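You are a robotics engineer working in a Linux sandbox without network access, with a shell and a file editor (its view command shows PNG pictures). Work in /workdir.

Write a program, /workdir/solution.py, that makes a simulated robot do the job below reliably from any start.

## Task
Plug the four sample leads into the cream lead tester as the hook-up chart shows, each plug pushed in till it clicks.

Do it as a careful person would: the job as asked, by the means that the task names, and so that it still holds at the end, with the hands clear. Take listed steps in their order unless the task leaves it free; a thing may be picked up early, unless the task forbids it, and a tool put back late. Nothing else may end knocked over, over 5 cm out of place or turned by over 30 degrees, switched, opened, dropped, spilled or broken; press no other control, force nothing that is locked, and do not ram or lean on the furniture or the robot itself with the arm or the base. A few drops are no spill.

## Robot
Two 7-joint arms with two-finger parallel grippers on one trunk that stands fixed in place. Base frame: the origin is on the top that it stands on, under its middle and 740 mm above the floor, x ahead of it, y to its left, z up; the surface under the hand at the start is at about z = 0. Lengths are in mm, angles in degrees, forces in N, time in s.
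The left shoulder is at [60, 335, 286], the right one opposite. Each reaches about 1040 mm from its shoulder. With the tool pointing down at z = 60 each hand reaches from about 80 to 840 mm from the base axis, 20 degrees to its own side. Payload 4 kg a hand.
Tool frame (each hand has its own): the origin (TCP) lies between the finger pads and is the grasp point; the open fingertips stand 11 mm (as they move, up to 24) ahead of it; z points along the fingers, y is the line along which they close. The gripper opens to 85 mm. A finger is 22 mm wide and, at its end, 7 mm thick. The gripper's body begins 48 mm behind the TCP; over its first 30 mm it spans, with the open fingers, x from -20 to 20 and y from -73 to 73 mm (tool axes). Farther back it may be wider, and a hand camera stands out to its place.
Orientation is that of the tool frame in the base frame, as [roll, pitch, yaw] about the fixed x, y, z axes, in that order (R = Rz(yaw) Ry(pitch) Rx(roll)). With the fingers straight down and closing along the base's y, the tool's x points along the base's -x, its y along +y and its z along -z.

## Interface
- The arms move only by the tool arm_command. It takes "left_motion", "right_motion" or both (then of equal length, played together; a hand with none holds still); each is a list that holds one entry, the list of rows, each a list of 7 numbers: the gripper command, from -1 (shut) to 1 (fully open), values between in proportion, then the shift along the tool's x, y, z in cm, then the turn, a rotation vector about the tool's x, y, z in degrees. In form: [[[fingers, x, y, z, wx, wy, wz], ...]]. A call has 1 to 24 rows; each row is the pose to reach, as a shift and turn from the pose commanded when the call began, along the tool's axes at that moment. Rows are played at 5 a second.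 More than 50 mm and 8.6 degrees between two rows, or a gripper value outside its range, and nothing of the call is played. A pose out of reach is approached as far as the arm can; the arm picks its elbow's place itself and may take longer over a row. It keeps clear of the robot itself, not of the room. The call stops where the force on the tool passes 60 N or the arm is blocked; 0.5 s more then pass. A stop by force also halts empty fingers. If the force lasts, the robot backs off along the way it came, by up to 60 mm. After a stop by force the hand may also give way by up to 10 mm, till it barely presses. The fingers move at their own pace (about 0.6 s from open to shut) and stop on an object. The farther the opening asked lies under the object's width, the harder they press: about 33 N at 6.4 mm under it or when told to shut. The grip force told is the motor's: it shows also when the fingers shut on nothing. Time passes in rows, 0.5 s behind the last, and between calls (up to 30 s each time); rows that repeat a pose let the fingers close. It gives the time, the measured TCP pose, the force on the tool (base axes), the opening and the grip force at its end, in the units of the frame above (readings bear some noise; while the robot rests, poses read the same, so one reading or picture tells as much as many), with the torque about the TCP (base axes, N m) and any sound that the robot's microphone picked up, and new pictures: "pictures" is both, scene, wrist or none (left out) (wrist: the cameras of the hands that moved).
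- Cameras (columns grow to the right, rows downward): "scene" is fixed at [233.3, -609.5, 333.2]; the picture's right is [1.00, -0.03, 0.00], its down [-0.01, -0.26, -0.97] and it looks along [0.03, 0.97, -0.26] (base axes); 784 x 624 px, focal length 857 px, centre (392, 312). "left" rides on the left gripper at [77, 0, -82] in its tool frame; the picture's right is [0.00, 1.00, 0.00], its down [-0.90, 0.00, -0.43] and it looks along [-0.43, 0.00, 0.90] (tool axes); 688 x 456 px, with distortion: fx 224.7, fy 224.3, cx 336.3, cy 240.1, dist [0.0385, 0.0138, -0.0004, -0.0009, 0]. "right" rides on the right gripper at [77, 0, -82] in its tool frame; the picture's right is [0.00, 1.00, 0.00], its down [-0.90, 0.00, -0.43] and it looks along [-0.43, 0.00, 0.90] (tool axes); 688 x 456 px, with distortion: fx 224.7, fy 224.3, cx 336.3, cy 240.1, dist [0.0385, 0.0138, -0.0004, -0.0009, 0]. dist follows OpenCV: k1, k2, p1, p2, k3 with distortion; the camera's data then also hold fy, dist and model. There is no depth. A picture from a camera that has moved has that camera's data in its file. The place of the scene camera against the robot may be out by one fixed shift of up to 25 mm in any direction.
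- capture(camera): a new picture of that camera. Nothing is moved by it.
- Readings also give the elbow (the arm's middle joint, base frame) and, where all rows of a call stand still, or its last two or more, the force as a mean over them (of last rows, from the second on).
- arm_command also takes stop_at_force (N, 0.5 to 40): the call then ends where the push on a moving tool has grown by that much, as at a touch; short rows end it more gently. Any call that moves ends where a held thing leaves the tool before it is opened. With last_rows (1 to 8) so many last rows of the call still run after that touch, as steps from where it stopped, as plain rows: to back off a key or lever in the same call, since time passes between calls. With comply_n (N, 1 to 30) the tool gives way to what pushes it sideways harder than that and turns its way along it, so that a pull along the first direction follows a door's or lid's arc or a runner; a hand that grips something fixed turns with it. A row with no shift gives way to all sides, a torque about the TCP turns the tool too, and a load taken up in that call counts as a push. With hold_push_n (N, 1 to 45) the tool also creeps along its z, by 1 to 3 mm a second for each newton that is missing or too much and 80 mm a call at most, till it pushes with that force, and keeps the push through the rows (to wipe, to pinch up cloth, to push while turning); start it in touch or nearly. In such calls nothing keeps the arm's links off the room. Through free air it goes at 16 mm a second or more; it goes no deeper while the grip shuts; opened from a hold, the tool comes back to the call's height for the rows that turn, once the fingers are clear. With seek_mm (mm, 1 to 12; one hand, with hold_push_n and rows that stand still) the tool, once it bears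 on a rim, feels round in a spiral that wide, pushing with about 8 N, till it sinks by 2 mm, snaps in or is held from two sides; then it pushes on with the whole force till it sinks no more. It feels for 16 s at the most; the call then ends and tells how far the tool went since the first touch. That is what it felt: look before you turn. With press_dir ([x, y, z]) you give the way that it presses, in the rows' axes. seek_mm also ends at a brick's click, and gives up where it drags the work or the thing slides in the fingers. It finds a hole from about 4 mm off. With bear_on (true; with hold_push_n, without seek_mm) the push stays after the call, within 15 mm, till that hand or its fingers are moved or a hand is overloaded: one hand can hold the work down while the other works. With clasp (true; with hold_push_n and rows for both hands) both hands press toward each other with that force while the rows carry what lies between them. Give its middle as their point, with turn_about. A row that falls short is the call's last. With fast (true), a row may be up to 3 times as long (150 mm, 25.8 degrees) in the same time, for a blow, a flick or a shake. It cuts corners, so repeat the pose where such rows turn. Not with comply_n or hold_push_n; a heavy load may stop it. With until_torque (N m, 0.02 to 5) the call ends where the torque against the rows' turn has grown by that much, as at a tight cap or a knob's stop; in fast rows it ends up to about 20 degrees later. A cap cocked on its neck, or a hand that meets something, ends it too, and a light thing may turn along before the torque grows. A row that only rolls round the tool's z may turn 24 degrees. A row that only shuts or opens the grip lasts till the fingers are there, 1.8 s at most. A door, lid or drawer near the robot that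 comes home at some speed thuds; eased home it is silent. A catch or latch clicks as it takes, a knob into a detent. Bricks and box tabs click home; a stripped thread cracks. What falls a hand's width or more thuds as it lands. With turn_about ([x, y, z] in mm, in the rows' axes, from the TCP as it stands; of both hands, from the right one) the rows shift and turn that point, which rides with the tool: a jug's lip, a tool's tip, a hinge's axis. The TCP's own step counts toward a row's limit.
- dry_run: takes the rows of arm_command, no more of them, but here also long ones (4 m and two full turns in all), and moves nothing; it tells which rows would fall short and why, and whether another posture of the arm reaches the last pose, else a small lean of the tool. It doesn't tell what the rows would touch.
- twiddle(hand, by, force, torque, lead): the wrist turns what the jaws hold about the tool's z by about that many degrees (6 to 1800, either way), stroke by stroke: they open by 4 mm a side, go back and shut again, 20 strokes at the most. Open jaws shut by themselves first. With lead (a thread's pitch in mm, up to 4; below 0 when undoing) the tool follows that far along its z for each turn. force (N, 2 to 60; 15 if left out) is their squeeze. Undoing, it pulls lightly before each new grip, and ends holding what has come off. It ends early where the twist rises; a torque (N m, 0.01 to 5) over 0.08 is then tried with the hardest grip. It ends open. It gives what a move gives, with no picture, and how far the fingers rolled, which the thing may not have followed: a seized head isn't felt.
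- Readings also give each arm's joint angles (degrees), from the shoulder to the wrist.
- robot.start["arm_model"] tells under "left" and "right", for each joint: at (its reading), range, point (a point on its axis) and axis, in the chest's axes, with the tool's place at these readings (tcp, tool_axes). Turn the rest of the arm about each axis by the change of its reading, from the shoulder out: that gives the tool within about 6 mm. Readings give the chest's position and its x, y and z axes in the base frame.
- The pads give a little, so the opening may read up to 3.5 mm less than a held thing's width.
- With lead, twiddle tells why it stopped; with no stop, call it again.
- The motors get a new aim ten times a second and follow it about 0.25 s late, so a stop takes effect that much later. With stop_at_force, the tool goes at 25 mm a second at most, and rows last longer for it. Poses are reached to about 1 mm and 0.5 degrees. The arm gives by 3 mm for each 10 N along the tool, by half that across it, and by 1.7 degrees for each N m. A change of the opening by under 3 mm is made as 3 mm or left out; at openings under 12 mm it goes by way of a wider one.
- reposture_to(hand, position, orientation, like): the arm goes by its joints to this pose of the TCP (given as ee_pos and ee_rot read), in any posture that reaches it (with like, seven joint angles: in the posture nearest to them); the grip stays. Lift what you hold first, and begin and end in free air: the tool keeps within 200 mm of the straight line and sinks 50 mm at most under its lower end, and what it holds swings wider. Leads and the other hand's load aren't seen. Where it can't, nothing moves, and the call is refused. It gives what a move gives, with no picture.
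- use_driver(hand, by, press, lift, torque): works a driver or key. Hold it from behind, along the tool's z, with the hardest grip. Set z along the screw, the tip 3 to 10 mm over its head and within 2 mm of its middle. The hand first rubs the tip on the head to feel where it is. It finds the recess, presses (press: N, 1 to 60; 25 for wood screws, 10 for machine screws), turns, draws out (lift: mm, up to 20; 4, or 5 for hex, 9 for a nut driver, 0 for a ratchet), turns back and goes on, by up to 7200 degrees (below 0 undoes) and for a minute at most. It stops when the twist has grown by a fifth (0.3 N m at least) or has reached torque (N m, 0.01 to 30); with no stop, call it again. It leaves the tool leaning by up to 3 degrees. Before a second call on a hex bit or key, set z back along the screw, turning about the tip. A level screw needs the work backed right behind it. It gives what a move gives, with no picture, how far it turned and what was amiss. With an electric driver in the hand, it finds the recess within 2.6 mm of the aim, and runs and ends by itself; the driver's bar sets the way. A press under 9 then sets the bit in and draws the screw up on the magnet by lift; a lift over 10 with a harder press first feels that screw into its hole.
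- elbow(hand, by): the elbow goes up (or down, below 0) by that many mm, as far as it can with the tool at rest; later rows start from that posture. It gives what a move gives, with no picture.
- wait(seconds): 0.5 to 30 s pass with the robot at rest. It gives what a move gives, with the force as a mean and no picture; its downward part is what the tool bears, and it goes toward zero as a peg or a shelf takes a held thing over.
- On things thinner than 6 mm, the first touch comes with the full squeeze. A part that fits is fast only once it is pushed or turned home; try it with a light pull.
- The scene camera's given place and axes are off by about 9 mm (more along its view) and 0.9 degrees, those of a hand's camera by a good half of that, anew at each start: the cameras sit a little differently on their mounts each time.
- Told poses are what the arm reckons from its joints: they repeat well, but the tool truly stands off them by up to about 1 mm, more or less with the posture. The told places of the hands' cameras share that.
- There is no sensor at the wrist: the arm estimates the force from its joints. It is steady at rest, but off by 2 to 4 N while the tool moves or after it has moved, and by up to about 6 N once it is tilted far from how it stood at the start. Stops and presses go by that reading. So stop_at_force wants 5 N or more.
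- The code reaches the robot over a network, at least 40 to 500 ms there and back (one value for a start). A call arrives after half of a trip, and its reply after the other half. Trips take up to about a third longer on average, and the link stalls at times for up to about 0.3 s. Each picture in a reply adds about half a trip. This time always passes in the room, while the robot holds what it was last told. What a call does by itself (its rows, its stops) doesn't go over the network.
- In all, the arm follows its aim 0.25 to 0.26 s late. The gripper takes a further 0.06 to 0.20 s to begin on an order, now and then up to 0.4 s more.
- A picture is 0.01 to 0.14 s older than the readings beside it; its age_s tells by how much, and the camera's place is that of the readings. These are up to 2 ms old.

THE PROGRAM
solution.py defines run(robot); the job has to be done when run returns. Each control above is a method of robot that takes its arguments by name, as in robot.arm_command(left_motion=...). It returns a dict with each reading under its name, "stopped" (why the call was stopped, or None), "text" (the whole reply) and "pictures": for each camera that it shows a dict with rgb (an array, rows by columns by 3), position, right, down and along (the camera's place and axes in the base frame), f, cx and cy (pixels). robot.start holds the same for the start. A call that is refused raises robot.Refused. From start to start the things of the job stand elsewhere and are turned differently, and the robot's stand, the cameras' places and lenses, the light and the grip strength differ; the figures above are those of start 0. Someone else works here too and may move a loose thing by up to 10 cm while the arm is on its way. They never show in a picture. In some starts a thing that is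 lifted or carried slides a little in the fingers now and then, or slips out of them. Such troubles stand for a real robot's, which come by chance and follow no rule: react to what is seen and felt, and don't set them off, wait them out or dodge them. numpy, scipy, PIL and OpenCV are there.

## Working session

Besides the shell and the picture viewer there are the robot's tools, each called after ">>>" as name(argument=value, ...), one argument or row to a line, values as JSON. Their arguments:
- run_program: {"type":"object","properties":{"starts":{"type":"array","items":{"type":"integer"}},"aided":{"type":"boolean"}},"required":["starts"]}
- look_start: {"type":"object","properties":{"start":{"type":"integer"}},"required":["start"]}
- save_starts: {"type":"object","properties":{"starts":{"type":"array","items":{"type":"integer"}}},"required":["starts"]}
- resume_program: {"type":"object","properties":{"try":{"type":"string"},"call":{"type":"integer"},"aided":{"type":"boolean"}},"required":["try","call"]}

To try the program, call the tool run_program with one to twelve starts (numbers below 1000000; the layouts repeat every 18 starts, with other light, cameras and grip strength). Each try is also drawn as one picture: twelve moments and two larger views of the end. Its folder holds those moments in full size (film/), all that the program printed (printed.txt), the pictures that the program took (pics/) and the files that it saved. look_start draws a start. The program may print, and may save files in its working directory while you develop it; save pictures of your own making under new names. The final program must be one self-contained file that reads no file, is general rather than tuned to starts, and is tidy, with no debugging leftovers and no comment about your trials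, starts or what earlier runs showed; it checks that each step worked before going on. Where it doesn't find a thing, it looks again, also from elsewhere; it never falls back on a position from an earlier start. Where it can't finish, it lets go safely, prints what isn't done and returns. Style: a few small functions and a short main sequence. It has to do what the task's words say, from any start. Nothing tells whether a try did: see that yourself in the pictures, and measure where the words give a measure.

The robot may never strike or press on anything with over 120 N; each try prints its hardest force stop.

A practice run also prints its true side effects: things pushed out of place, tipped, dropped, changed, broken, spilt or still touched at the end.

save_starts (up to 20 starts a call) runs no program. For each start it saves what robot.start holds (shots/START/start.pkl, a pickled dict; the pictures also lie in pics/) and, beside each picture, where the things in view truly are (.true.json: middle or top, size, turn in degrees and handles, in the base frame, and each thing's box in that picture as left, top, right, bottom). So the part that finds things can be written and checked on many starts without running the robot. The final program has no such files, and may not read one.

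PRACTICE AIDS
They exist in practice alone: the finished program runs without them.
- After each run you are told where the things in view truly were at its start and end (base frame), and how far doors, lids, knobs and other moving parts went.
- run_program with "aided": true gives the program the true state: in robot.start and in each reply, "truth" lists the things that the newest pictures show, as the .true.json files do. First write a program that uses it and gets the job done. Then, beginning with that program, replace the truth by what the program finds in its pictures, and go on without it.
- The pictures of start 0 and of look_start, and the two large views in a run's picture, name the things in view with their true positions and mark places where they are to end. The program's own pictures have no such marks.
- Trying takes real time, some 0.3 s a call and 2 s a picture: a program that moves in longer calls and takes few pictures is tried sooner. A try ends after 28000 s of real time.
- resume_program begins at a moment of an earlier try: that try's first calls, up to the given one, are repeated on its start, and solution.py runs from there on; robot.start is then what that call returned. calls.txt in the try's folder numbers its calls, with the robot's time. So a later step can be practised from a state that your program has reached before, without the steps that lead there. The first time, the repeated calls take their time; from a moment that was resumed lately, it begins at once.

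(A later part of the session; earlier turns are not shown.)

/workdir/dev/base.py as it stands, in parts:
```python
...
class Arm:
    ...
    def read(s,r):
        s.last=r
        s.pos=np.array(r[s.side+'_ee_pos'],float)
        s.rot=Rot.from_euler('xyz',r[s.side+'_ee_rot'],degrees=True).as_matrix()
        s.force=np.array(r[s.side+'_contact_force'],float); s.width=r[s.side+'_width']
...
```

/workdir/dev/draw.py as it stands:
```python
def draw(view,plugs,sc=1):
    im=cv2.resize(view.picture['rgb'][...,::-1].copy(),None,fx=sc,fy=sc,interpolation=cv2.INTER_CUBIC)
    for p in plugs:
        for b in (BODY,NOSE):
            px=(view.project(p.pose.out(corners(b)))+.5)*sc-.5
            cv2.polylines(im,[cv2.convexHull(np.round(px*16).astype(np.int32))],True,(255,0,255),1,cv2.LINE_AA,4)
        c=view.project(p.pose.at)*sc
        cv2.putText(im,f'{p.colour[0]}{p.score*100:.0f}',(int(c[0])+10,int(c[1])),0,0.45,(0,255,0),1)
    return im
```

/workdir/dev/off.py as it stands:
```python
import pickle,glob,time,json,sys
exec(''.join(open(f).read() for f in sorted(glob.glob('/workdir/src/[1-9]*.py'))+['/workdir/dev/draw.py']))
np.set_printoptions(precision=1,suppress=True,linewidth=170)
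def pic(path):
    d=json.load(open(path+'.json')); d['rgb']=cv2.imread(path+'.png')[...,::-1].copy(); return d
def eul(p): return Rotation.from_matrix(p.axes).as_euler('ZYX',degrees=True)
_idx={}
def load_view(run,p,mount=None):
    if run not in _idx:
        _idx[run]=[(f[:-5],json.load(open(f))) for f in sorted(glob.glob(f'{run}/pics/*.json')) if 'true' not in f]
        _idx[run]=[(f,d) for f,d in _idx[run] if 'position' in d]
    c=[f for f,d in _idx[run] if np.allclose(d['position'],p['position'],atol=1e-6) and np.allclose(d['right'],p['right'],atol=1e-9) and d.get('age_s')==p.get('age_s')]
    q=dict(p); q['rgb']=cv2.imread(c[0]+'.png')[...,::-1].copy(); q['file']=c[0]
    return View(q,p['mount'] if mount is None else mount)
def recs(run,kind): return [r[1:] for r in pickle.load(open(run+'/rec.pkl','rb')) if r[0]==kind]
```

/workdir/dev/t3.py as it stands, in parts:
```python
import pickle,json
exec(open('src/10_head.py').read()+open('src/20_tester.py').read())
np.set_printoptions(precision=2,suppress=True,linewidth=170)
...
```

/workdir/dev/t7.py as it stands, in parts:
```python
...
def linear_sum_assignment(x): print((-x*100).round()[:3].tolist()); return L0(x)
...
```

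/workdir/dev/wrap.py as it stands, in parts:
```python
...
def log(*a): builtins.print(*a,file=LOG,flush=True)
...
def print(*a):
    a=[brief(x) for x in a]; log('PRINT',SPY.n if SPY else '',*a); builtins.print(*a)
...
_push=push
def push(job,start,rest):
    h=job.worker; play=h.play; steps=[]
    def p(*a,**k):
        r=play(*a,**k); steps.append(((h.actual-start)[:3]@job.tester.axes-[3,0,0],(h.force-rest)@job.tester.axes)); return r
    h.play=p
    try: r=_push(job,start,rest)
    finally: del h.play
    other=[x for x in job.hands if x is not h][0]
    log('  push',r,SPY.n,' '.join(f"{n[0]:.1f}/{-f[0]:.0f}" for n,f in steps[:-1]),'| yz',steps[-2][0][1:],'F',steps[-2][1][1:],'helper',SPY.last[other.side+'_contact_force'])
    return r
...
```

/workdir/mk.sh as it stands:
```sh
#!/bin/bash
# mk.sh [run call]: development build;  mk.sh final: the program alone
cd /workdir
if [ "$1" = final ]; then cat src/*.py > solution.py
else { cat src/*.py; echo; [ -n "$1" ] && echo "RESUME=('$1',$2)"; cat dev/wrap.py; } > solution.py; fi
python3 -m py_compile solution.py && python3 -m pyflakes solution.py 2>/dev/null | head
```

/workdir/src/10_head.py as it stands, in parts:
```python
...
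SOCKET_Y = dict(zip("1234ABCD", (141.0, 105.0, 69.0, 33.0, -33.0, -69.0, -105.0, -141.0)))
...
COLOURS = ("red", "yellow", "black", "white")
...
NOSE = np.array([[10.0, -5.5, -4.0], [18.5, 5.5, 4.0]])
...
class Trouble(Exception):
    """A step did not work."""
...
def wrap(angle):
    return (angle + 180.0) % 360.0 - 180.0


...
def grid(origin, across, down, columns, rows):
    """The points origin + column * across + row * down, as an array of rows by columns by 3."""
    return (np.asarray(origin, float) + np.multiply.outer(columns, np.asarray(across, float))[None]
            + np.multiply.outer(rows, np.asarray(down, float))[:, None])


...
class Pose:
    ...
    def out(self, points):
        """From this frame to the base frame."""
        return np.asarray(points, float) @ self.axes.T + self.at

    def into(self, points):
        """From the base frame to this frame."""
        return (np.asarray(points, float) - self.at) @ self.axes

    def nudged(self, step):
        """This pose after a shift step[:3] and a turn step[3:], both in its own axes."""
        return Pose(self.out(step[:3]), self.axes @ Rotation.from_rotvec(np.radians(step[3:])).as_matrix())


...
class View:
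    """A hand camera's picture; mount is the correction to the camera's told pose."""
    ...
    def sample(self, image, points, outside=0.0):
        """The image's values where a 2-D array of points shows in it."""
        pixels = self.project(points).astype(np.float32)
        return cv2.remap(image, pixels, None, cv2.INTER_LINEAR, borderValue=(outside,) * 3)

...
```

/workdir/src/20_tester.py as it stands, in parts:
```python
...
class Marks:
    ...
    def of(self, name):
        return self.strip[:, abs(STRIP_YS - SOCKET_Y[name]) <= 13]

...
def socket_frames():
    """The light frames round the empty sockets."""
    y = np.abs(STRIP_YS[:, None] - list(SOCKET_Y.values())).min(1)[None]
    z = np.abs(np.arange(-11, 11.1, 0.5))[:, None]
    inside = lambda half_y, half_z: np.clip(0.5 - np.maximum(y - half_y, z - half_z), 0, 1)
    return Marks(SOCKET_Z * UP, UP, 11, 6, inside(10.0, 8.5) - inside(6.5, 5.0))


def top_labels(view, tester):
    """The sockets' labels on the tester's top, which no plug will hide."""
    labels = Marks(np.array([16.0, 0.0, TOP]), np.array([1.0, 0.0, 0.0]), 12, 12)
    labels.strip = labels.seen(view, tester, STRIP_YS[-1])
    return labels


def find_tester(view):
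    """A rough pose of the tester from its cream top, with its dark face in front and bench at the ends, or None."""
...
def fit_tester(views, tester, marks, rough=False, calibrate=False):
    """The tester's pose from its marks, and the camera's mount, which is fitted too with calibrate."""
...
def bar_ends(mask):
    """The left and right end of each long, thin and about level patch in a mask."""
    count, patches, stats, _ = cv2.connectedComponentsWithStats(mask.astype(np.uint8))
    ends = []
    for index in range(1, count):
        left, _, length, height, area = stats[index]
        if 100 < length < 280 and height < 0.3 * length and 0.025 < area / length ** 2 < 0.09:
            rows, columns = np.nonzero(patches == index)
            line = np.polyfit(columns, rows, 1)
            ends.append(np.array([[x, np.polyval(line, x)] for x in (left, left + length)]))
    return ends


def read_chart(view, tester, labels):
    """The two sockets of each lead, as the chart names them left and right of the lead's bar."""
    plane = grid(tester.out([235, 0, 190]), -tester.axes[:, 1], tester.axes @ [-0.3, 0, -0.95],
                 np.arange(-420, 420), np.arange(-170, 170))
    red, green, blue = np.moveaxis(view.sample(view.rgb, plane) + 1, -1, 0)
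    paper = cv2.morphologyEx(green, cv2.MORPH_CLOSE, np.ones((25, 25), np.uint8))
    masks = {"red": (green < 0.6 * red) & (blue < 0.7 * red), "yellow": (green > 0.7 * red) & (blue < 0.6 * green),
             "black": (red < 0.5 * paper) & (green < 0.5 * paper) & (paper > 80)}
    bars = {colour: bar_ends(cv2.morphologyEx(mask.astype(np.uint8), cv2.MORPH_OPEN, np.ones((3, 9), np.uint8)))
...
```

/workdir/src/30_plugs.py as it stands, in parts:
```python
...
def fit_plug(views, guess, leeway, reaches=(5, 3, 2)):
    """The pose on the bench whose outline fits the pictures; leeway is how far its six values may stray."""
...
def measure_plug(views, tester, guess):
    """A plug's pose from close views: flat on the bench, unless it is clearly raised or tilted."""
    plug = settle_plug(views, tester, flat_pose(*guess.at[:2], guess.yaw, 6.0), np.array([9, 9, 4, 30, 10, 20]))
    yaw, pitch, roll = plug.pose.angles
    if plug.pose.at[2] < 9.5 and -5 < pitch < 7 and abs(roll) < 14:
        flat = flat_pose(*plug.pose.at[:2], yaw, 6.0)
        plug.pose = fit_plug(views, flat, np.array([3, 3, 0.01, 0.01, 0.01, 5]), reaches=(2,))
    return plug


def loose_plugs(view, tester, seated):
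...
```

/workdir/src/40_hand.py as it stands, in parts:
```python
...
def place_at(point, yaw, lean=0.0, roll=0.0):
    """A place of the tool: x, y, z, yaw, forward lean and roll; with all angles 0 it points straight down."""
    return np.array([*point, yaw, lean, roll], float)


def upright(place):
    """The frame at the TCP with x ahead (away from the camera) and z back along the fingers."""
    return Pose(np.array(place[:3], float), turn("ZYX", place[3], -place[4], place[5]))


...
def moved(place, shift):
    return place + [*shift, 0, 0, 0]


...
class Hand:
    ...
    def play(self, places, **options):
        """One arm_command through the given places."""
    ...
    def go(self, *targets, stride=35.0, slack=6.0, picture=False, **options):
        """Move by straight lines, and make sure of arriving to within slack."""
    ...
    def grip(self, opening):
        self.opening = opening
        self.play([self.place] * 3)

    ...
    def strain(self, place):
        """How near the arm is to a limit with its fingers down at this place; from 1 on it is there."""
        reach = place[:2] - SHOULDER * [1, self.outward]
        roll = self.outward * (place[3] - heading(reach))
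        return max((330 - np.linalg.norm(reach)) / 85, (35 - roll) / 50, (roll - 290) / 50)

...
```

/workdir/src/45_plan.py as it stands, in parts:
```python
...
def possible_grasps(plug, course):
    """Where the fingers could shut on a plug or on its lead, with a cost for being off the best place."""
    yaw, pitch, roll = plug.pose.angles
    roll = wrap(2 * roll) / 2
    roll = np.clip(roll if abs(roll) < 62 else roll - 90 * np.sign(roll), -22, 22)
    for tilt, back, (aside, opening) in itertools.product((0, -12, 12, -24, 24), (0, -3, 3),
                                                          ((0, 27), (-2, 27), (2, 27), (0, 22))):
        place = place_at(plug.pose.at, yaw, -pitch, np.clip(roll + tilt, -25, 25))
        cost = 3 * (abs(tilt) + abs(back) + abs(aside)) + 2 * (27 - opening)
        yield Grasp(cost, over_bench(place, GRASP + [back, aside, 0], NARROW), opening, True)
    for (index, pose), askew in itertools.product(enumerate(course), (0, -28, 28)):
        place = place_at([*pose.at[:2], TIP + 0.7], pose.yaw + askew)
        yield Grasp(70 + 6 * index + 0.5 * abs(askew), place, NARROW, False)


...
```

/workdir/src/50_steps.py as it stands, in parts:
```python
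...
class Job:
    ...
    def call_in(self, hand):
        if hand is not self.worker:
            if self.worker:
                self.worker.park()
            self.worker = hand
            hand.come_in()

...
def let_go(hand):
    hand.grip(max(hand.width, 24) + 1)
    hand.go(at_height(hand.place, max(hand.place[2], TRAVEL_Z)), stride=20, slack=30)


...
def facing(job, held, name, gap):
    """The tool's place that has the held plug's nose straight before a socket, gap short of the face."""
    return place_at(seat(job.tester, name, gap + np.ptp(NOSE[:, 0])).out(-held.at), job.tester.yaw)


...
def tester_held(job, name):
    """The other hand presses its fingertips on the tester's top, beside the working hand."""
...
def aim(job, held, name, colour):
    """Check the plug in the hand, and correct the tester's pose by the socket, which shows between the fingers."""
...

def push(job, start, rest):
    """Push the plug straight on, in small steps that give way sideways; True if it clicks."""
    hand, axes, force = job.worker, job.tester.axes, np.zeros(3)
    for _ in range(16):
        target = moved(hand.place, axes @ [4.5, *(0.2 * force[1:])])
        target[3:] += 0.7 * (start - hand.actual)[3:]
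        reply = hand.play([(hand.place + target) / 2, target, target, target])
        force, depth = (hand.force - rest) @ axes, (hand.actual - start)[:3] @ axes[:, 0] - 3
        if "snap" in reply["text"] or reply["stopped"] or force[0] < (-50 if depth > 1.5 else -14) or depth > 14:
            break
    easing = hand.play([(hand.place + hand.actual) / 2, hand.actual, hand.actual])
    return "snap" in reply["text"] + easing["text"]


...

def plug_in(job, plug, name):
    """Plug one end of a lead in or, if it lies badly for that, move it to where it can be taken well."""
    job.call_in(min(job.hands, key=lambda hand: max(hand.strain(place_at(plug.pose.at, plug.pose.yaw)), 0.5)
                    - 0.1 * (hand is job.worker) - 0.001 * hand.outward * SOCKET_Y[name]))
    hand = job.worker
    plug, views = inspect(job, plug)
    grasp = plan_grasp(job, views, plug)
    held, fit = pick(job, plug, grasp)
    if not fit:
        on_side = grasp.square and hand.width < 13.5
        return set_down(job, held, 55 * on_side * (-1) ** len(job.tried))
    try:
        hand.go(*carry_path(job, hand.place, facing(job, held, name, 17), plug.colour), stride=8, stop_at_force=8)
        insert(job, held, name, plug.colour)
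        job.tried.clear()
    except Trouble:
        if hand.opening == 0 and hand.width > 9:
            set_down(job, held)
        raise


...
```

View /workdir/v/a.png

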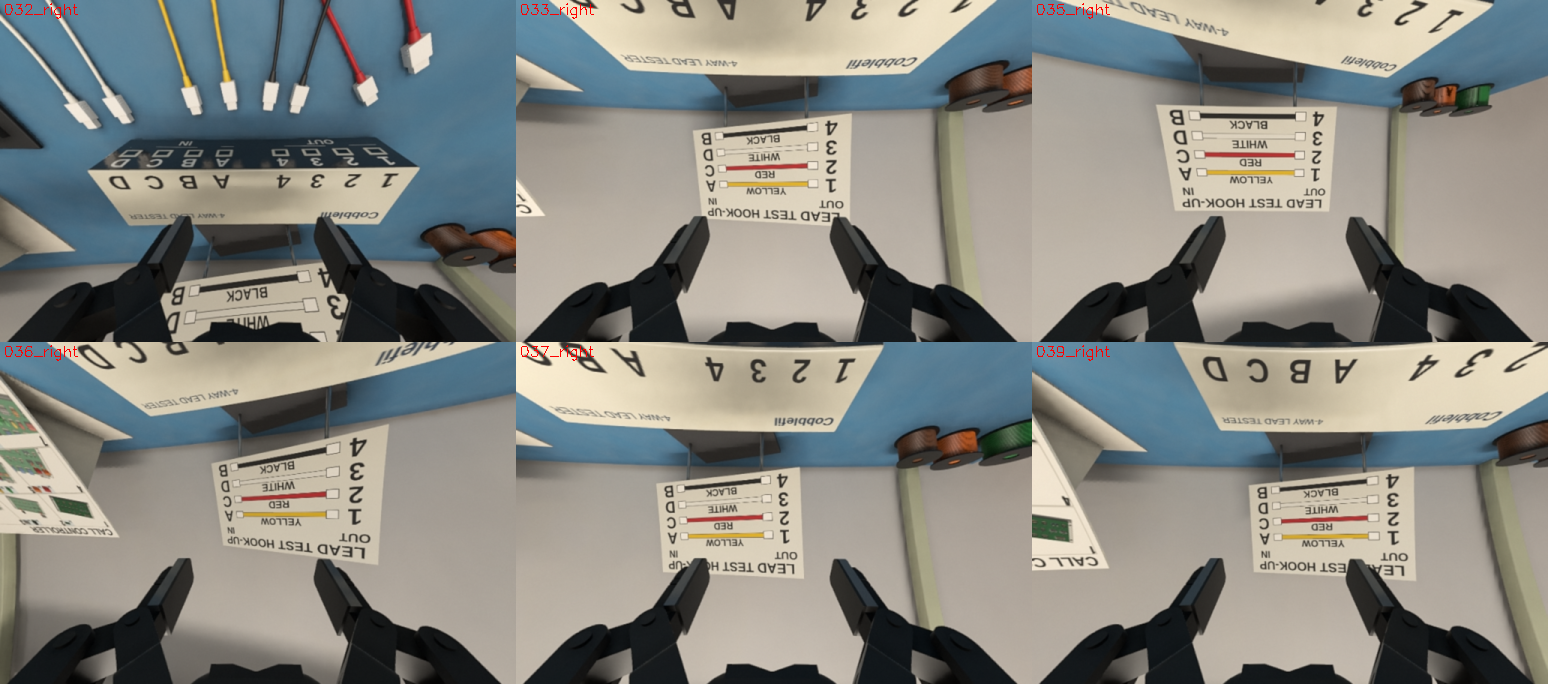

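```bash
cd /workdir && cat runs/014_start19/log.txt | cut -c1-150; cat > dev/t17.py <<'E'
exec(open('/workdir/dev/off.py').read())
run=sys.argv[1]
fs=[f[:-4] for f in sorted(glob.glob(f'{run}/pics/*_right.png')) if '/000_' not in f][:12]
V=[View(pic(f)) for f in fs]
T,m=fit_tester(V[1:7],find_tester(V[0]),socket_frames(),True,True); V=[View(v.picture,m) for v in V]
L=top_labels(V[6],T); G=[]; _g=glyph
def glyph(ink):
    r=_g(ink); G.append((ink,r)); return r
rows=[]
for v in V[7:]:
    G.clear()
    try: print(read_chart(v,T,L))
    except Trouble as e: print(e)
    n=lambda x:cv2.resize(cv2.normalize(x,None,0,255,cv2.NORM_MINMAX).astype(np.uint8),(60,60))
    row=[np.vstack([n(a),n(b.reshape(20,16))]) for a,b in G[:48:8]]+[np.vstack([n(a),n(b.reshape(20,16))]) for a,b in G[1:8:2]+G[25:32:2]]
    row=np.hstack(row); rows.append(cv2.copyMakeBorder(row,0,0,0,900-row.shape[1],0))
cv2.imwrite('v/a.png',np.vstack(rows))
E
python3 dev/t17.py runs/014_start19
```

```text
calib 12 left [442.8 -25.8   0. ] -0.9 [-1.3  1.6 -5.5 -0.2 -0.1  0.1] [[443.0, -24.0, 40.0]]
calib 22 right [443.4 -22.4   0. ] -0.6 [-1.9 -2.7 -0.9 -0.3  0.3 -0.5] [[443.0, -24.0, 40.0]]
PRINT 27 the chart's writing is not clear
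REFUSED 27 arm_command 1.0282352941176471 is not a number from -1 to 1
PRINT 27 Not done: no plug is home in socket 1, 2, 3, 4, A, B, C, D.
the chart's writing is not clear
the chart's writing is not clear
the chart's writing is not clear
the chart's writing is not clear
the chart's writing is not clear
```

View /workdir/v/a.png

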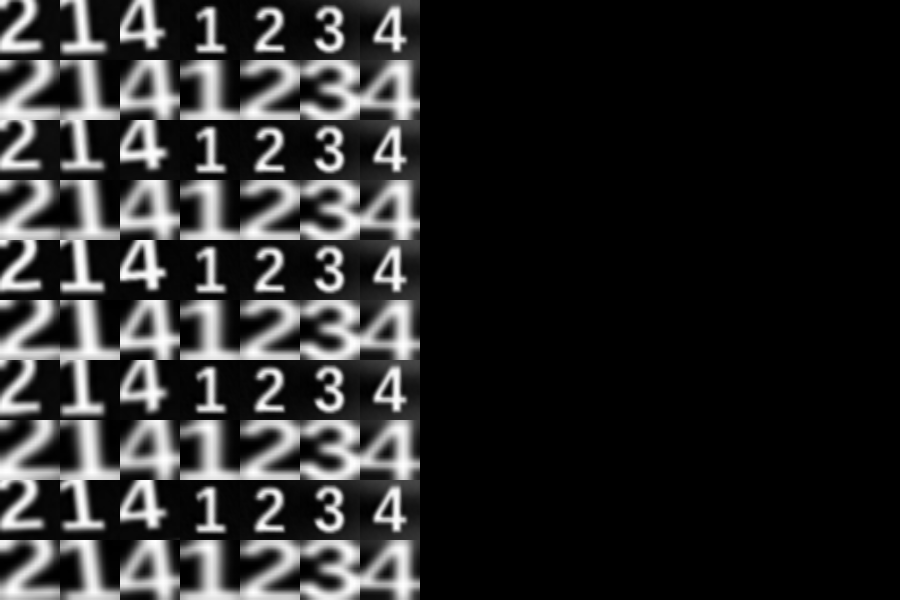

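```bash
cd /workdir && python3 - <<'E'
s=open('src/20_tester.py').read()
a=s.index('def read_chart')
s=s[:a]+'''def chart_reading(view, front, labels):
    """How clear the chart is if it faces as the given pose does, and the sockets named beside each lead's bar."""
    plane = grid(front.at, -front.axes[:, 1], front.axes @ [-0.3, 0, -0.95], np.arange(-420, 420), np.arange(-170, 170))
    red, green, blue = np.moveaxis(view.sample(view.rgb, plane) + 1, -1, 0)
    paper = cv2.morphologyEx(green, cv2.MORPH_CLOSE, np.ones((25, 25), np.uint8))
    masks = {"red": (green < 0.6 * red) & (blue < 0.7 * red), "yellow": (green > 0.7 * red) & (blue < 0.6 * green),
             "black": (red < 0.5 * paper) & (green < 0.5 * paper) & (paper > 80)}
    bars = {colour: bar_ends(mask) for colour, mask in masks.items()}
    bars = {colour: [ends for ends in found for other in bars["red"][:1] if (np.abs(ends - other) < [25, 130]).all()]
            for colour, found in bars.items()}
    if any(len(found) != 1 for found in bars.values()):
        return 0.0, {}
    chart, clearness = {colour: [] for colour in COLOURS}, 1.0
    for names, along in (("1234", -0.26), ("ABCD", 1.25)):
        scores = np.zeros((4, 4))  # the white lead gets the socket that is left over
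        for colour, [(left, right)] in bars.items():
            size = int(0.11 * (right - left)[0]) * 2
            written = glyph(-cv2.getRectSubPix(green, (size, size), tuple(left + along * (right - left))))
            scores[COLOURS.index(colour)] = [written @ glyph(-labels.of(name)[::-1, ::-1]) for name in names]
        for row, column in zip(*linear_sum_assignment(-scores)):
            chart[COLOURS[row]].append(names[column])
            if COLOURS[row] in bars:
                clearness = min(clearness, scores[row, column] * (scores[row].argmax() == column))
    return clearness, chart


def read_chart(view, tester, labels):
    """The two sockets of each lead, from the chart that stands behind the tester."""
    readings = [chart_reading(view, tester.nudged([235, 0, 190, 0, 0, yaw]), labels) for yaw in range(-32, 33, 8)]
    clearness, chart = max(readings, key=lambda reading: reading[0])
    if clearness < 0.6:
        raise Trouble("the chart could not be read")
    return chart


'''
s=s.replace('''    count, patches, stats, _ = cv2.connectedComponentsWithStats(mask.astype(np.uint8))
''','''    solid = cv2.morphologyEx(mask.astype(np.uint8), cv2.MORPH_OPEN, np.ones((3, 9), np.uint8))
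    count, patches, stats, _ = cv2.connectedComponentsWithStats(solid)
''')
open('src/20_tester.py','w').write(s)

s=open('src/30_plugs.py').read()
s=s.replace('''        plug.pose = fit_plug(views, flat, np.array([3, 3, 0.01, 0.01, 0.01, 5]), reaches=(2,))
''','''        plug.pose = fit_plug(views, flat, np.array([3, 3, 0.01, 0.01, 0.01, 5]), reaches=(2,))
    else:
        plug.pose.at[2] -= 1.2  # its lower edges are lost in its own shadow
''')
open('src/30_plugs.py','w').write(s)

s=open('src/45_plan.py').read()
s=s.replace("itertools.product((0, -12, 12, -24, 24), (0, -3, 3),","itertools.product((0, -12, 12), (0, -3, 3),")
s=s.replace("np.clip(roll + tilt, -25, 25))","np.clip(roll + tilt, -22, 22))").replace("    roll = np.clip(roll if abs(roll) < 62 else roll - 90 * np.sign(roll), -22, 22)\n","    roll = roll if abs(roll) < 62 else roll - 90 * np.sign(roll)\n")
open('src/45_plan.py','w').write(s)

s=open('src/50_steps.py').read()
s=s.replace("hand.grip(max(hand.width, 24) + 1)","hand.grip(max(hand.opening, 25))")
a=s.index('def push('); b=s.index('def plug_in')
s=s[:a]+'''def push(job, start):
    """Push the plug straight in from a place, in small steps that give way sideways; True if it clicks."""
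    hand, axes = job.worker, job.tester.axes
    hand.go(start, stride=10, slack=12)
    rest, force = hand.force, np.zeros(3)
    for _ in range(16):
        target = moved(hand.place, axes @ [4.5, *(0.2 * force[1:])])
        target[3:] += 0.7 * (start - hand.actual)[3:]
        reply = hand.play([(hand.place + target) / 2, target, target, target])
        force, depth = (hand.force - rest) @ axes, (hand.actual - start)[:3] @ axes[:, 0] - 3
        if "snap" in reply["text"] or reply["stopped"] or force[0] < (-50 if depth > 2 else -14) or depth > 16:
            break
    easing = hand.play([(hand.place + hand.actual) / 2, hand.actual, hand.actual])
    return "snap" in reply["text"] + easing["text"]


def insert(job, held, name, colour):
    """With the tester held, push the plug in till it clicks, trying a little off the aim if it meets the rim."""
    hand = job.worker
    with tester_held(job, name):
        hand.go(facing(job, held, name, 17), stride=6)
        aim(job, held, name, colour)
        job.seated[name] = colour
        for aside, up in ((0, 0), (0, 2), (0, -2), (0, 4), (1.8, 0.5), (-1.8, 0.5), (0, 6), (0, -4)):
            if push(job, moved(facing(job, held, name, 3), job.tester.axes @ [0, aside, up])):
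                break
            hand.go(moved(hand.place, -job.tester.axes[:, 0] * max(job.tester.into(
                upright(hand.place).out(held.out(NOSE[1] * [1, 0, 0])))[0] + 3, 0)), stride=5, slack=12)
        else:
            hand.go(facing(job, held, name, 17), stride=5)
            raise Trouble(f"the {colour} plug did not click into socket {name}")
    hand.grip(24)
    hand.go(moved(hand.place, -3 * job.tester.axes[:, 0]), slack=12)
    let_go(hand)


'''+s[b:]
s=s.replace('''            if push(job, moved(facing(job, held, name, 3), job.tester.axes @ [0, aside, up])):
                break
            hand.go(moved(hand.place, -job.tester.axes[:, 0] * max(job.tester.into(
                upright(hand.place).out(held.out(NOSE[1] * [1, 0, 0])))[0] + 3, 0)), stride=5, slack=12)
''','''            start = moved(facing(job, held, name, 3), job.tester.axes @ [0, aside, up])
            if push(job, start):
                break
            hand.go(start, stride=5, slack=12)
''')
s=s.replace('''    job.call_in(min(job.hands, key=lambda hand: max(hand.strain(place_at(plug.pose.at, plug.pose.yaw)), 0.5)
                    - 0.1 * (hand is job.worker) - 0.001 * hand.outward * SOCKET_Y[name]))
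''','''    x, y, _ = job.tester.into(plug.pose.at)
    places = [place_at(job.tester.out([before, y, 0]), plug.pose.yaw) for before in (x, min(x, -110) if x > -50 else x)]
    job.call_in(min(job.hands, key=lambda hand: max(0.5, *map(hand.strain, places))
                    - 0.1 * (hand is job.worker) - 0.001 * hand.outward * SOCKET_Y[name]))
''')
open('src/50_steps.py','w').write(s)
s=open('dev/wrap.py').read()
s=s.replace("def push(job,start,rest):","def push(job,start):").replace("try: r=_push(job,start,rest)","try: r=_push(job,start)").replace("(h.force-rest)@job.tester.axes","h.force@job.tester.axes").replace("{-f[0]:.0f}\" for n,f in steps[:-1])","{steps[0][1][0]-f[0]:.0f}\" for n,f in steps[1:-1])")
s='\n'.join(l for l in s.split('\n') if "feel_in" not in l)
open('dev/wrap.py','w').write(s)
E
cat > dev/t17.py <<'E'
exec(open('/workdir/dev/off.py').read())
for run in sys.argv[1:]:
  fs=[f[:-4] for f in sorted(glob.glob(f'{run}/pics/*_right.png')) if '/000_' not in f][:8]
  V=[View(pic(f)) for f in fs]
  T,m=fit_tester(V[1:7],find_tester(V[0]),socket_frames(),True,True); V=[View(v.picture,m) for v in V]
  L=top_labels(V[6],T)
  R=[chart_reading(V[7], T.nudged([235, 0, 190, 0, 0, yaw]), L) for yaw in range(-32, 33, 8)]
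  print(run,[round(float(c),2) for c,_ in R],{str(ch) for c,ch in R if c>.6})
E
python3 dev/t17.py runs/014_* runs/010_start[34] runs/009_start0; ./mk.sh
```

```text
runs/014_start19 [0.0, -0.02, 0.0, 0.54, 0.88, 0.93, 0.86, 0.83, 0.57] {"{'red': ['2', 'C'], 'yellow': ['1', 'A'], 'black': ['4', 'B'], 'white': ['3', 'D']}"}
runs/014_start20 [0.05, 0.0, 0.86, 0.9, 0.96, 0.93, 0.81, 0.0, -0.0] {"{'red': ['2', 'C'], 'yellow': ['1', 'A'], 'black': ['4', 'B'], 'white': ['3', 'D']}"}
runs/014_start21 [0.04, 0.0, 0.82, 0.89, 0.92, 0.88, 0.52, 0.0, 0.0] {"{'red': ['2', 'C'], 'yellow': ['1', 'A'], 'black': ['4', 'B'], 'white': ['3', 'D']}"}
runs/014_start22 [0.0, 0.0, 0.84, 0.87, 0.94, 0.94, 0.68, 0.0, 0.0] {"{'red': ['2', 'C'], 'yellow': ['1', 'A'], 'black': ['4', 'B'], 'white': ['3', 'D']}"}
runs/010_start3 [0.1, 0.0, 0.82, 0.86, 0.96, 0.9, 0.43, 0.0, -0.0] {"{'red': ['2', 'C'], 'yellow': ['1', 'A'], 'black': ['4', 'B'], 'white': ['3', 'D']}"}
runs/010_start4 [0.0, -0.0, 0.69, 0.84, 0.92, 0.88, 0.54, 0.0, 0.0] {"{'red': ['2', 'C'], 'yellow': ['1', 'A'], 'black': ['4', 'B'], 'white': ['3', 'D']}"}
runs/009_start0 [0.0, 0.0, 0.0, 0.85, 0.92, 0.95, 0.91, 0.57, -0.0] {"{'red': ['2', 'C'], 'yellow': ['1', 'A'], 'black': ['4', 'B'], 'white': ['3', 'D']}"}
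```

```bash
cd /workdir; cat > dev/s.sh <<'E'
#!/bin/bash
# the unusual lines of the logs of one run
for d in /workdir/runs/$1_*; do echo "== $(basename $d) $(grep -c '^SURVEY' $d/log.txt) surveys; max push $(grep -h 'push True' $d/log.txt | grep -o '/[0-9]* ' | tr -d '/ ' | sort -n | tail -1)"
grep -h "False\|TUG\|crowded\|  #\|PRINT\|REFUSED\|Traceback\|set down" $d/log.txt | grep -v "out of reach\|All four\|held.*False" | cut -c1-${2:-150}; done
E
chmod +x dev/s.sh
```

```text
(no output)
```

>>> run_program(
  starts=[37,23,24,25,26,27],
  aided=true,
)

```text
start 37: the program ran to its end; ended at 1323 s after 557 calls; force stops 0; side effects: none; picture: runs/015_start37/film.png
truly, at the start (base frame, mm): red sample lead middle [256.0, 61.0, 4.0]; red lead plug middle [314.0, 138.0, 6.0], turned -52.0 degrees; red lead plug middle [343.0, 104.0, 6.0], turned -49.0 degrees; black sample lead middle [251.0, 30.0, 5.0]; black lead plug middle [345.0, 32.0, 7.0], turned -100.0 degrees; black lead plug middle [341.0, -1.0, 6.0], turned -98.0 degrees; yellow sample lead middle [248.0, -80.0, 3.0]; yellow lead plug middle [340.0, -48.0, 6.0], turned -84.0 degrees; yellow lead plug middle [344.0, -92.0, 6.0], turned -84.0 degrees; white sample lead middle [265.0, -217.0, 3.0]; white lead plug middle [354.0, -181.0, 6.0], turned -81.0 degrees; white lead plug middle [361.0, -224.0, 6.0], turned -81.0 degrees; cream lead tester middle [443.0, -24.0, 40.0], turned -91.0 degrees; green terminal block middle [383.0, -335.0, 20.0], turned -90.0 degrees; hook-up chart middle [618.0, -32.0, 140.0], turned -75.0 degrees; red lamp board middle [383.0, -385.0, 24.0], turned -90.0 degrees
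truly, at the end (base frame, mm): red sample lead middle [315.0, -30.0, 31.0]; red lead plug middle [377.0, -127.0, 45.0], turned -89.0 degrees; red lead plug middle [368.0, 81.0, 45.0], turned -85.0 degrees; black sample lead middle [288.0, -32.0, 24.0]; black lead plug middle [371.0, 10.0, 45.0], turned -88.0 degrees; black lead plug middle [376.0, -92.0, 45.0], turned -88.0 degrees; yellow sample lead middle [309.0, 12.0, 27.0]; yellow lead plug middle [366.0, 117.0, 45.0], turned -85.0 degrees; yellow lead plug middle [374.0, -56.0, 44.0], turned -87.0 degrees; white sample lead middle [301.0, -66.0, 29.0]; white lead plug middle [370.0, 45.0, 45.0], turned -85.0 degrees; white lead plug middle [379.0, -164.0, 45.0], turned -88.0 degrees; blue relay board middle [335.0, -435.0, 22.0], turned -90.0 degrees; blue relay board middle [287.0, -435.0, 22.0], turned -90.0 degrees; orange terminal block middle [383.0, -435.0, 20.0], turned -90.0 degrees; leaflet middle [569.0, -640.0, 133.0], turned -90.0 degrees
the black plug is not where it was seen
the black plug is not where it was seen
the fingers shut to 0.0 mm on the red plug
All four leads are plugged in.

start 23: the program ran to its end; ended at 551 s after 215 calls; force stops 0; side effects: none; picture: runs/015_start23/film.png
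truly, at the start (base frame, mm): red sample lead middle [194.0, 173.0, 3.0]; red lead plug middle [265.0, 238.0, 6.0], turned -61.0 degrees; red lead plug middle [287.0, 200.0, 6.0], turned -61.0 degrees; black sample lead middle [260.0, 78.0, 4.0]; black lead plug middle [333.0, 142.0, 6.0], turned -61.0 degrees; black lead plug middle [351.0, 103.0, 6.0], turned -61.0 degrees; yellow sample lead middle [257.0, 23.0, 4.0]; yellow lead plug middle [347.0, 51.0, 6.0], turned -87.0 degrees; yellow lead plug middle [354.0, 14.0, 6.0], turned -83.0 degrees; white sample lead middle [277.0, -104.0, 3.0]; white lead plug middle [357.0, -51.0, 6.0], turned -69.0 degrees; white lead plug middle [372.0, -92.0, 6.0], turned -69.0 degrees; brown wire reel middle [620.0, 454.0, 25.0], turned -90.0 degrees; hook-up chart middle [612.0, 147.0, 140.0], turned -94.0 degrees; orange wire reel middle [632.0, 532.0, 25.0], turned -90.0 degrees; cream lead tester middle [450.0, 120.0, 40.0], turned -92.0 degrees
truly, at the end (base frame, mm): red sample lead middle [321.0, 126.0, 28.0]; red lead plug middle [399.0, 227.0, 44.0], turned -92.0 degrees; red lead plug middle [390.0, 17.0, 45.0], turned -93.0 degrees; black sample lead middle [311.0, 95.0, 20.0]; black lead plug middle [395.0, 155.0, 45.0], turned -91.0 degrees; black lead plug middle [392.0, 53.0, 45.0], turned -94.0 degrees; yellow sample lead middle [227.0, 115.0, 7.0]; yellow lead plug middle [332.0, 143.0, 8.0], turned -90.0 degrees; yellow lead plug middle [290.0, 26.0, 6.0], turned -130.0 degrees; white sample lead middle [277.0, -104.0, 3.0]; white lead plug middle [357.0, -51.0, 6.0], turned -69.0 degrees; white lead plug middle [372.0, -92.0, 6.0], turned -69.0 degrees; cream lead tester middle [450.0, 120.0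, 40.0], turned -92.0 degrees; yellow lamp board middle [287.0, -235.0, 24.0], turned -90.0 degrees; orange fuse carrier middle [335.0, -235.0, 20.0], turned -90.0 degrees; green terminal block middle [383.0, -235.0, 20.0], turned -90.0 degrees
the plug in the hand is not the yellow one
the right hand did not get to its place (out of reach)
the right hand did not get to its place (out of reach)
Not done: no plug is home in socket 1, 3, A, D.

start 24: the program ran to its end; ended at 987 s after 378 calls; force stops 0; side effects: none; picture: runs/015_start24/film.png
truly, at the start (base frame, mm): red sample lead middle [221.0, 230.0, 3.0]; red lead plug middle [317.0, 226.0, 6.0], turned -105.0 degrees; red lead plug middle [306.0, 184.0, 6.0], turned -105.0 degrees; black sample lead middle [229.0, 135.0, 3.0]; black lead plug middle [324.0, 118.0, 6.0], turned -113.0 degrees; black lead plug middle [307.0, 77.0, 6.0], turned -113.0 degrees; yellow sample lead middle [155.0, 13.0, 3.0]; yellow lead plug middle [247.0, 44.0, 6.0], turned -84.0 degrees; yellow lead plug middle [251.0, 0.0, 6.0], turned -84.0 degrees; white sample lead middle [209.0, -80.0, 3.0]; white lead plug middle [305.0, -79.0, 6.0], turned -102.0 degrees; white lead plug middle [296.0, -122.0, 6.0], turned -102.0 degrees; cream lead tester middle [420.0, 20.0, 40.0], turned -88.0 degrees; hook-up chart middle [585.0, 102.0, 140.0], turned -99.0 degrees; green terminal block middle [333.0, -285.0, 20.0], turned -90.0 degrees; brown wire reel middle [570.0, 404.0, 25.0], turned -90.0 degrees
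truly, at the end (base frame, mm): red sample lead middle [295.0, 18.0, 38.0]; red lead plug middle [368.0, -87.0, 45.0], turned -88.0 degrees; red lead plug middle [361.0, 123.0, 45.0], turned -88.0 degrees; black sample lead middle [276.0, -4.0, 25.0]; black lead plug middle [363.0, 51.0, 45.0], turned -87.0 degrees; black lead plug middle [367.0, -51.0, 45.0], turned -88.0 degrees; yellow sample lead middle [280.0, 77.0, 25.0]; yellow lead plug middle [359.0, 159.0, 45.0], turned -86.0 degrees; yellow lead plug middle [366.0, -14.0, 45.0], turned -90.0 degrees; white sample lead middle [291.0, -21.0, 30.0]; white lead plug middle [362.0, 87.0, 45.0], turned -87.0 degrees; white lead plug middle [370.0, -122.0, 45.0], turned -89.0 degrees; leaflet middle [519.0, -590.0, 133.0], turned -90.0 degrees; green controller board middle [260.0, -590.0, 16.0], turned -90.0 degrees; orange terminal block middle [333.0, -385.0, 20.0], turned -90.0 degrees; blue relay board middle [285.0, -385.0, 22.0], turned -90.0 degrees
the black plug is not where it was seen
All four leads are plugged in.

start 25: the program ran to its end; ended at 1295 s after 496 calls; force stops 0; side effects: none; picture: runs/015_start25/film.png
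truly, at the start (base frame, mm): red sample lead middle [371.0, 184.0, 3.0]; red lead plug middle [449.0, 240.0, 6.0], turned -67.0 degrees; red lead plug middle [466.0, 200.0, 6.0], turned -67.0 degrees; black sample lead middle [252.0, 79.0, 3.0]; black lead plug middle [348.0, 90.0, 6.0], turned -96.0 degrees; black lead plug middle [343.0, 47.0, 6.0], turned -96.0 degrees; yellow sample lead middle [257.0, -33.0, 7.0]; yellow lead plug middle [354.0, -30.0, 6.0], turned -104.0 degrees; yellow lead plug middle [343.0, -72.0, 6.0], turned -104.0 degrees; white sample lead middle [169.0, -79.0, 3.0]; white lead plug middle [264.0, -62.0, 6.0], turned -93.0 degrees; white lead plug middle [262.0, -106.0, 6.0], turned -93.0 degrees; cream lead tester middle [459.0, -49.0, 40.0], turned -87.0 degrees; green terminal block middle [383.0, -335.0, 20.0], turned -90.0 degrees; orange fuse carrier middle [335.0, -335.0, 20.0], turned -90.0 degrees; hook-up chart middle [599.0, 26.0, 140.0], turned -88.0 degrees
truly, at the end (base frame, mm): red sample lead middle [339.0, -55.0, 37.0]; red lead plug middle [409.0, -156.0, 45.0], turned -88.0 degrees; red lead plug middle [400.0, 53.0, 45.0], turned -87.0 degrees; black sample lead middle [295.0, -102.0, 18.0]; black lead plug middle [344.0, -15.0, 24.0], turned -62.0 degrees; black lead plug middle [407.0, -120.0, 45.0], turned -87.0 degrees; yellow sample lead middle [321.0, -6.0, 24.0]; yellow lead plug middle [398.0, 89.0, 45.0], turned -86.0 degrees; yellow lead plug middle [406.0, -84.0, 45.0], turned -88.0 degrees; white sample lead middle [335.0, -90.0, 26.0]; white lead plug middle [401.0, 18.0, 45.0], turned -87.0 degrees; white lead plug middle [410.0, -192.0, 45.0], turned -89.0 degrees; blue relay board middle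 [335.0, -435.0, 22.0], turned -90.0 degrees; blue relay board middle [287.0, -435.0, 22.0], turned -90.0 degrees; orange terminal block middle [383.0, -435.0, 20.0], turned -90.0 degrees; leaflet middle [569.0, -640.0, 133.0], turned -90.0 degrees
the black plug did not click into socket 4
the black plug is not where it was seen
the black plug is not where it was seen
the black plug is not where it was seen
the black plug is not where it was seen
the black plug is not where it was seen
the black plug is not where it was seen
the black plug is not where it was seen
the black plug is not where it was seen
the black plug is not where it was seen
the black plug is not where it was seen
the black plug is not where it was seen
the black plug is not where it was seen
the black plug is not where it was seen
Not done: no plug is home in socket 4.

start 26: the program ran to its end; ended at 871 s after 332 calls; force stops 0; side effects: none; picture: runs/015_start26/film.png
truly, at the start (base frame, mm): red sample lead middle [232.0, 28.0, 3.0]; red lead plug middle [297.0, 99.0, 6.0], turned -56.0 degrees; red lead plug middle [322.0, 62.0, 6.0], turned -56.0 degrees; black sample lead middle [223.0, -58.0, 6.0]; black lead plug middle [300.0, 5.0, 6.0], turned -63.0 degrees; black lead plug middle [317.0, -45.0, 7.0], turned -67.0 degrees; yellow sample lead middle [252.0, -72.0, 4.0]; yellow lead plug middle [348.0, -87.0, 6.0], turned -111.0 degrees; yellow lead plug middle [330.0, -127.0, 6.0], turned -114.0 degrees; white sample lead middle [228.0, -276.0, 3.0]; white lead plug middle [305.0, -218.0, 6.0], turned -66.0 degrees; white lead plug middle [323.0, -258.0, 6.0], turned -66.0 degrees; cream lead tester middle [448.0, -48.0, 40.0], turned -89.0 degrees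; hook-up chart middle [603.0, -118.0, 140.0], turned -81.0 degrees; green terminal block middle [383.0, -385.0, 20.0], turned -90.0 degrees; brown wire reel middle [620.0, 304.0, 25.0], turned -90.0 degrees
truly, at the end (base frame, mm): red sample lead middle [320.0, -50.0, 30.0]; red lead plug middle [393.0, 56.0, 45.0], turned -87.0 degrees; red lead plug middle [396.0, -153.0, 45.0], turned -90.0 degrees; black sample lead middle [307.0, -66.0, 21.0]; black lead plug middle [394.0, -16.0, 45.0], turned -89.0 degrees; black lead plug middle [395.0, -117.0, 44.0], turned -90.0 degrees; yellow sample lead middle [312.0, 5.0, 24.0]; yellow lead plug middle [393.0, 92.0, 45.0], turned -88.0 degrees; yellow lead plug middle [395.0, -82.0, 45.0], turned -90.0 degrees; white sample lead middle [320.0, -85.0, 32.0]; white lead plug middle [394.0, 20.0, 45.0], turned -89.0 degrees; white lead plug middle [396.0, -190.0, 45.0], turned -90.0 degrees; blue relay board middle [335.0, -485.0, 22.0], turned -90.0 degrees; blue relay board middle [287.0, -485.0, 22.0], turned -90.0 degrees; orange terminal block middle [383.0, -485.0, 20.0], turned -90.0 degrees; green lamp board middle [335.0, -435.0, 24.0], turned -90.0 degrees
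the left hand did not get to its place (row 11 (left hand): touch)
All four leads are plugged in.

start 27: the program ran to its end; ended at 986 s after 350 calls; force stops 0; side effects: none; picture: runs/015_start27/film.png
truly, at the start (base frame, mm): red sample lead middle [191.0, 74.0, 3.0]; red lead plug middle [284.0, 100.0, 6.0], turned -87.0 degrees; red lead plug middle [286.0, 56.0, 6.0], turned -87.0 degrees; black sample lead middle [280.0, 25.0, 3.0]; black lead plug middle [376.0, 47.0, 6.0], turned -96.0 degrees; black lead plug middle [372.0, 3.0, 6.0], turned -96.0 degrees; yellow sample lead middle [229.0, -93.0, 3.0]; yellow lead plug middle [325.0, -104.0, 6.0], turned -110.0 degrees; yellow lead plug middle [310.0, -145.0, 6.0], turned -110.0 degrees; white sample lead middle [312.0, -231.0, 3.0]; white lead plug middle [408.0, -233.0, 6.0], turned -105.0 degrees; white lead plug middle [397.0, -276.0, 6.0], turned -105.0 degrees; hook-up chart middle [592.0, 45.0, 140.0], turned -90.0 degrees; cream lead tester middle [464.0, -38.0, 40.0], turned -91.0 degrees; green terminal block middle [383.0, -385.0, 20.0], turned -90.0 degrees; orange fuse carrier middle [335.0, -385.0, 20.0], turned -90.0 degrees
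truly, at the end (base frame, mm): red sample lead middle [335.0, -38.0, 33.0]; red lead plug middle [410.0, 65.0, 45.0], turned -89.0 degrees; red lead plug middle [411.0, -144.0, 45.0], turned -93.0 degrees; black sample lead middle [327.0, -45.0, 25.0]; black lead plug middle [411.0, -6.0, 45.0], turned -90.0 degrees; black lead plug middle [412.0, -108.0, 45.0], turned -91.0 degrees; yellow sample lead middle [329.0, 3.0, 29.0]; yellow lead plug middle [410.0, 101.0, 45.0], turned -88.0 degrees; yellow lead plug middle [411.0, -72.0, 45.0], turned -89.0 degrees; white sample lead middle [347.0, -75.0, 35.0]; white lead plug middle [412.0, -180.0, 45.0], turned -91.0 degrees; white lead plug middle [411.0, 30.0, 45.0], turned -89.0 degrees; blue relay board middle [335.0, -485.0, 22.0], turned -90.0 degrees; blue relay board middle [287.0, -485.0, 22.0], turned -90.0 degrees; orange terminal block middle [383.0, -485.0, 20.0], turned -90.0 degrees; green lamp board middle [335.0, -435.0, 24.0], turned -90.0 degrees
All four leads are plugged in.
```

```bash
cd /workdir; dev/s.sh 015
```

```text
== 015_start23 6 surveys; max push 18
  set down 122 [-73.4 140. ] ()
PRINT 122 the plug in the hand is not the yellow one
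PRINT 215 Not done: no plug is home in socket 1, 3, A, D.
== 015_start24 12 surveys; max push 21
  grasp 3 r TUG  cost 76 [-32.   -0.6  19.1] [20.4  0.   0. ] 20.0 entry [0. 0.]
  set down 145 [-95.4  90.8] (0,)
PRINT 232 the black plug is not where it was seen
  grasp 6 r TUG  cost 120 [-71.8   4.5  19.1] [17.  0.  0.] 20.0 entry [0. 0.]
      # 250 arm_ ['row 11 (right hand): touch']
  set down 253 [-129.4   92.9] (0,)
  push False 278 -1.8/5 -1.6/11 -1.8/17 | yz [ 0.3 -1.5] F [-1.6  3.5] helper [-8.6, 8.5, 41.0]
  push False 284 -0.5/3 0.6/9 1.5/14 | yz [-0.6 -1. ] F [-2.7  4.5] helper [-7.4, 9.4, 42.0]
== 015_start25 23 surveys; max push 18
  grasp 5 l TUG  cost 94 [-55.9   1.7  19.1] [39.8  0.   0. ] 20.0 entry [-0. 12.]
  set down 237 [-106.    72.2] (0,)
  push False 264 -0.3/4 -0.2/9 0.1/16 | yz [1.3 0.3] F [1.3 2.4] helper [-6.9, -9.2, 40.4]
  push False 270 -1.1/5 -1.1/10 -1.0/18 | yz [-0.5  0.2] F [1.1 2.7] helper [-6.5, -7.9, 39.3]
  push False 276 -1.2/6 -1.1/11 -0.9/16 | yz [-0.4  0.5] F [0.1 3. ] helper [-7.2, -7.5, 38.6]
  push False 282 -1.1/4 -0.9/11 -0.6/17 | yz [-0.   0.6] F [1.9 1.7] helper [-7.0, -7.6, 38.8]
  push False 288 0.3/3 0.5/9 0.8/17 | yz [-0.3  0.1] F [2.1 2.4] helper [-7.4, -8.1, 39.5]
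  push False 294 -1.1/5 -1.0/11 -0.8/18 | yz [-0.2  0.6] F [2.4 1.7] helper [-5.3, -6.4, 38.7]
  push False 300 -0.7/4 -0.6/10 -0.6/17 | yz [-0.4  0.9] F [2.  0.9] helper [-5.3, -6.5, 39.0]
  push False 306 -0.8/5 -0.6/12 -0.4/17 | yz [-0.5  0.8] F [1.7 4. ] helper [-5.4, -6.5, 39.0]
      # 313 arm_ ['row 7 (left hand): touch']
  set down 315 [-69.5  58.3] ()
PRINT 315 the black plug did not click into socket 4
PRINT 322 the black plug is not where it was seen
PRINT 403 the black plug is not where it was seen
PRINT 410 the black plug is not where it was seen
PRINT 417 the black plug is not where it was seen
PRINT 424 the black plug is not where it was seen
PRINT 431 the black plug is not where it was seen
PRINT 438 the black plug is not where it was seen
PRINT 449 the black plug is not where it was seen
PRINT 456 the black plug is not where it was seen
PRINT 463 the black plug is not where it was seen
PRINT 470 the black plug is not where it was seen
PRINT 477 the black plug is not where it was seen
PRINT 484 the black plug is not where it was seen
PRINT 496 Not done: no plug is home in socket 4.
== 015_start26 10 surveys; max push 26
      # 105 arm_ ['row 11 (left hand): touch']
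PRINT 105 the left hand did not get to its place (row 11 (left hand): touch)
== 015_start27 10 surveys; max push 25
  push False 196 -0.5/3 -0.1/11 0.5/19 | yz [ 0.4 -0.1] F [2.  4.6] helper [-7.4, 10.8, 34.0]
  grasp 6 l TUG  cost 70 [-24.   -0.   19.1] [-14.7   0.    0. ] 20.0 entry [0. 0.]
  set down 267 [ -87.8 -183.2] (0,)
== 015_start37 21 surveys; max push 27
  grasp 3 r TUG  cost 76 [-32.   -0.6  19.1] [-23.7   0.    0. ] 20.0 entry [0. 0.]
  set down 147 [-93.7  64.2] (0,)
  grasp 4 r TUG  cost 70 [-24.   -0.   19.1] [9.1 0.  0. ] 20.0 entry [0. 0.]
  set down 162 [-88.4  65.5] (0,)
  grasp 5 r TUG  cost 70 [-24.   -0.   19.1] [17.6  0.   0. ] 20.0 entry [0. 0.]
  set down 177 [-87.3  62.1] (0,)
  grasp 6 r TUG  cost 82 [-40.    0.   19.1] [15.9  0.   0. ] 20.0 entry [0. 0.]
  set down 192 [-102.9   58.6] (0,)
  grasp 7 r TUG  cost 100 [-64.    1.1  19.1] [32.3  0.   0. ] 20.0 entry [14. -0.]
      # 204 arm_ ['row 10 (right hand): touch']
  set down 207 [-134.9   85.9] (0,)
PRINT 221 the black plug is not where it was seen
PRINT 228 the black plug is not where it was seen
  grasp 8 r TUG  cost 100 [-55.9   2.8  19.1] [51.3  0.   0. ] 20.0 entry [ -0. -12.]
      # 245 arm_ ['row 3 (right hand): the held thing left the tool']
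  set down 248 [-96.7 101. ] (0,)
  grasp 9 r TUG  cost 75 [-24.   -0.   19.1] [55.  0.  0.] 20.0 entry [ 0. 48.]
  set down 267 [-130.4  131.2] (0,)
  grasp 10 r SQ crowded cost 57 [-5.  -6.8 22.6] [55.8 -0.  12. ] 27 entry [ -0. -12.]
PRINT 283 the fingers shut to 0.0 mm on the red plug
  grasp 11 r TUG  cost 76 [-32.    0.   19.1] [56.9  0.   0. ] 20.0 entry [0. 0.]
  set down 304 [-104.3  124. ] (0,)
  push False 416 0.6/-0 1.1/6 1.5/12 1.7/19 | yz [0.2 0.5] F [-0.6  6.1] helper [-5.3, -11.0, 38.6]
  push False 422 0.4/3 0.5/10 0.7/16 | yz [0.6 0.3] F [0.1 4. ] helper [-4.8, -9.6, 37.6]
  push False 429 0.1/1 0.3/7 0.6/14 1.2/20 | yz [0.8 0. ] F [0.4 3.7] helper [-5.9, -9.0, 36.6]
  push False 435 0.5/3 0.7/11 0.9/17 | yz [0.8 0. ] F [1.  5.8] helper [-4.3, -8.6, 36.7]
  push False 441 0.7/1 0.9/8 0.9/15 | yz [0.5 0.2] F [0.8 4.1] helper [-5.0, -8.1, 36.1]
  grasp 16 r TUG  cost 82 [-40.    0.6  19.1] [44.8  0.   0. ] 20.0 entry [-0. 48.]
  set down 517 [-143.7  113. ] (0,)
```

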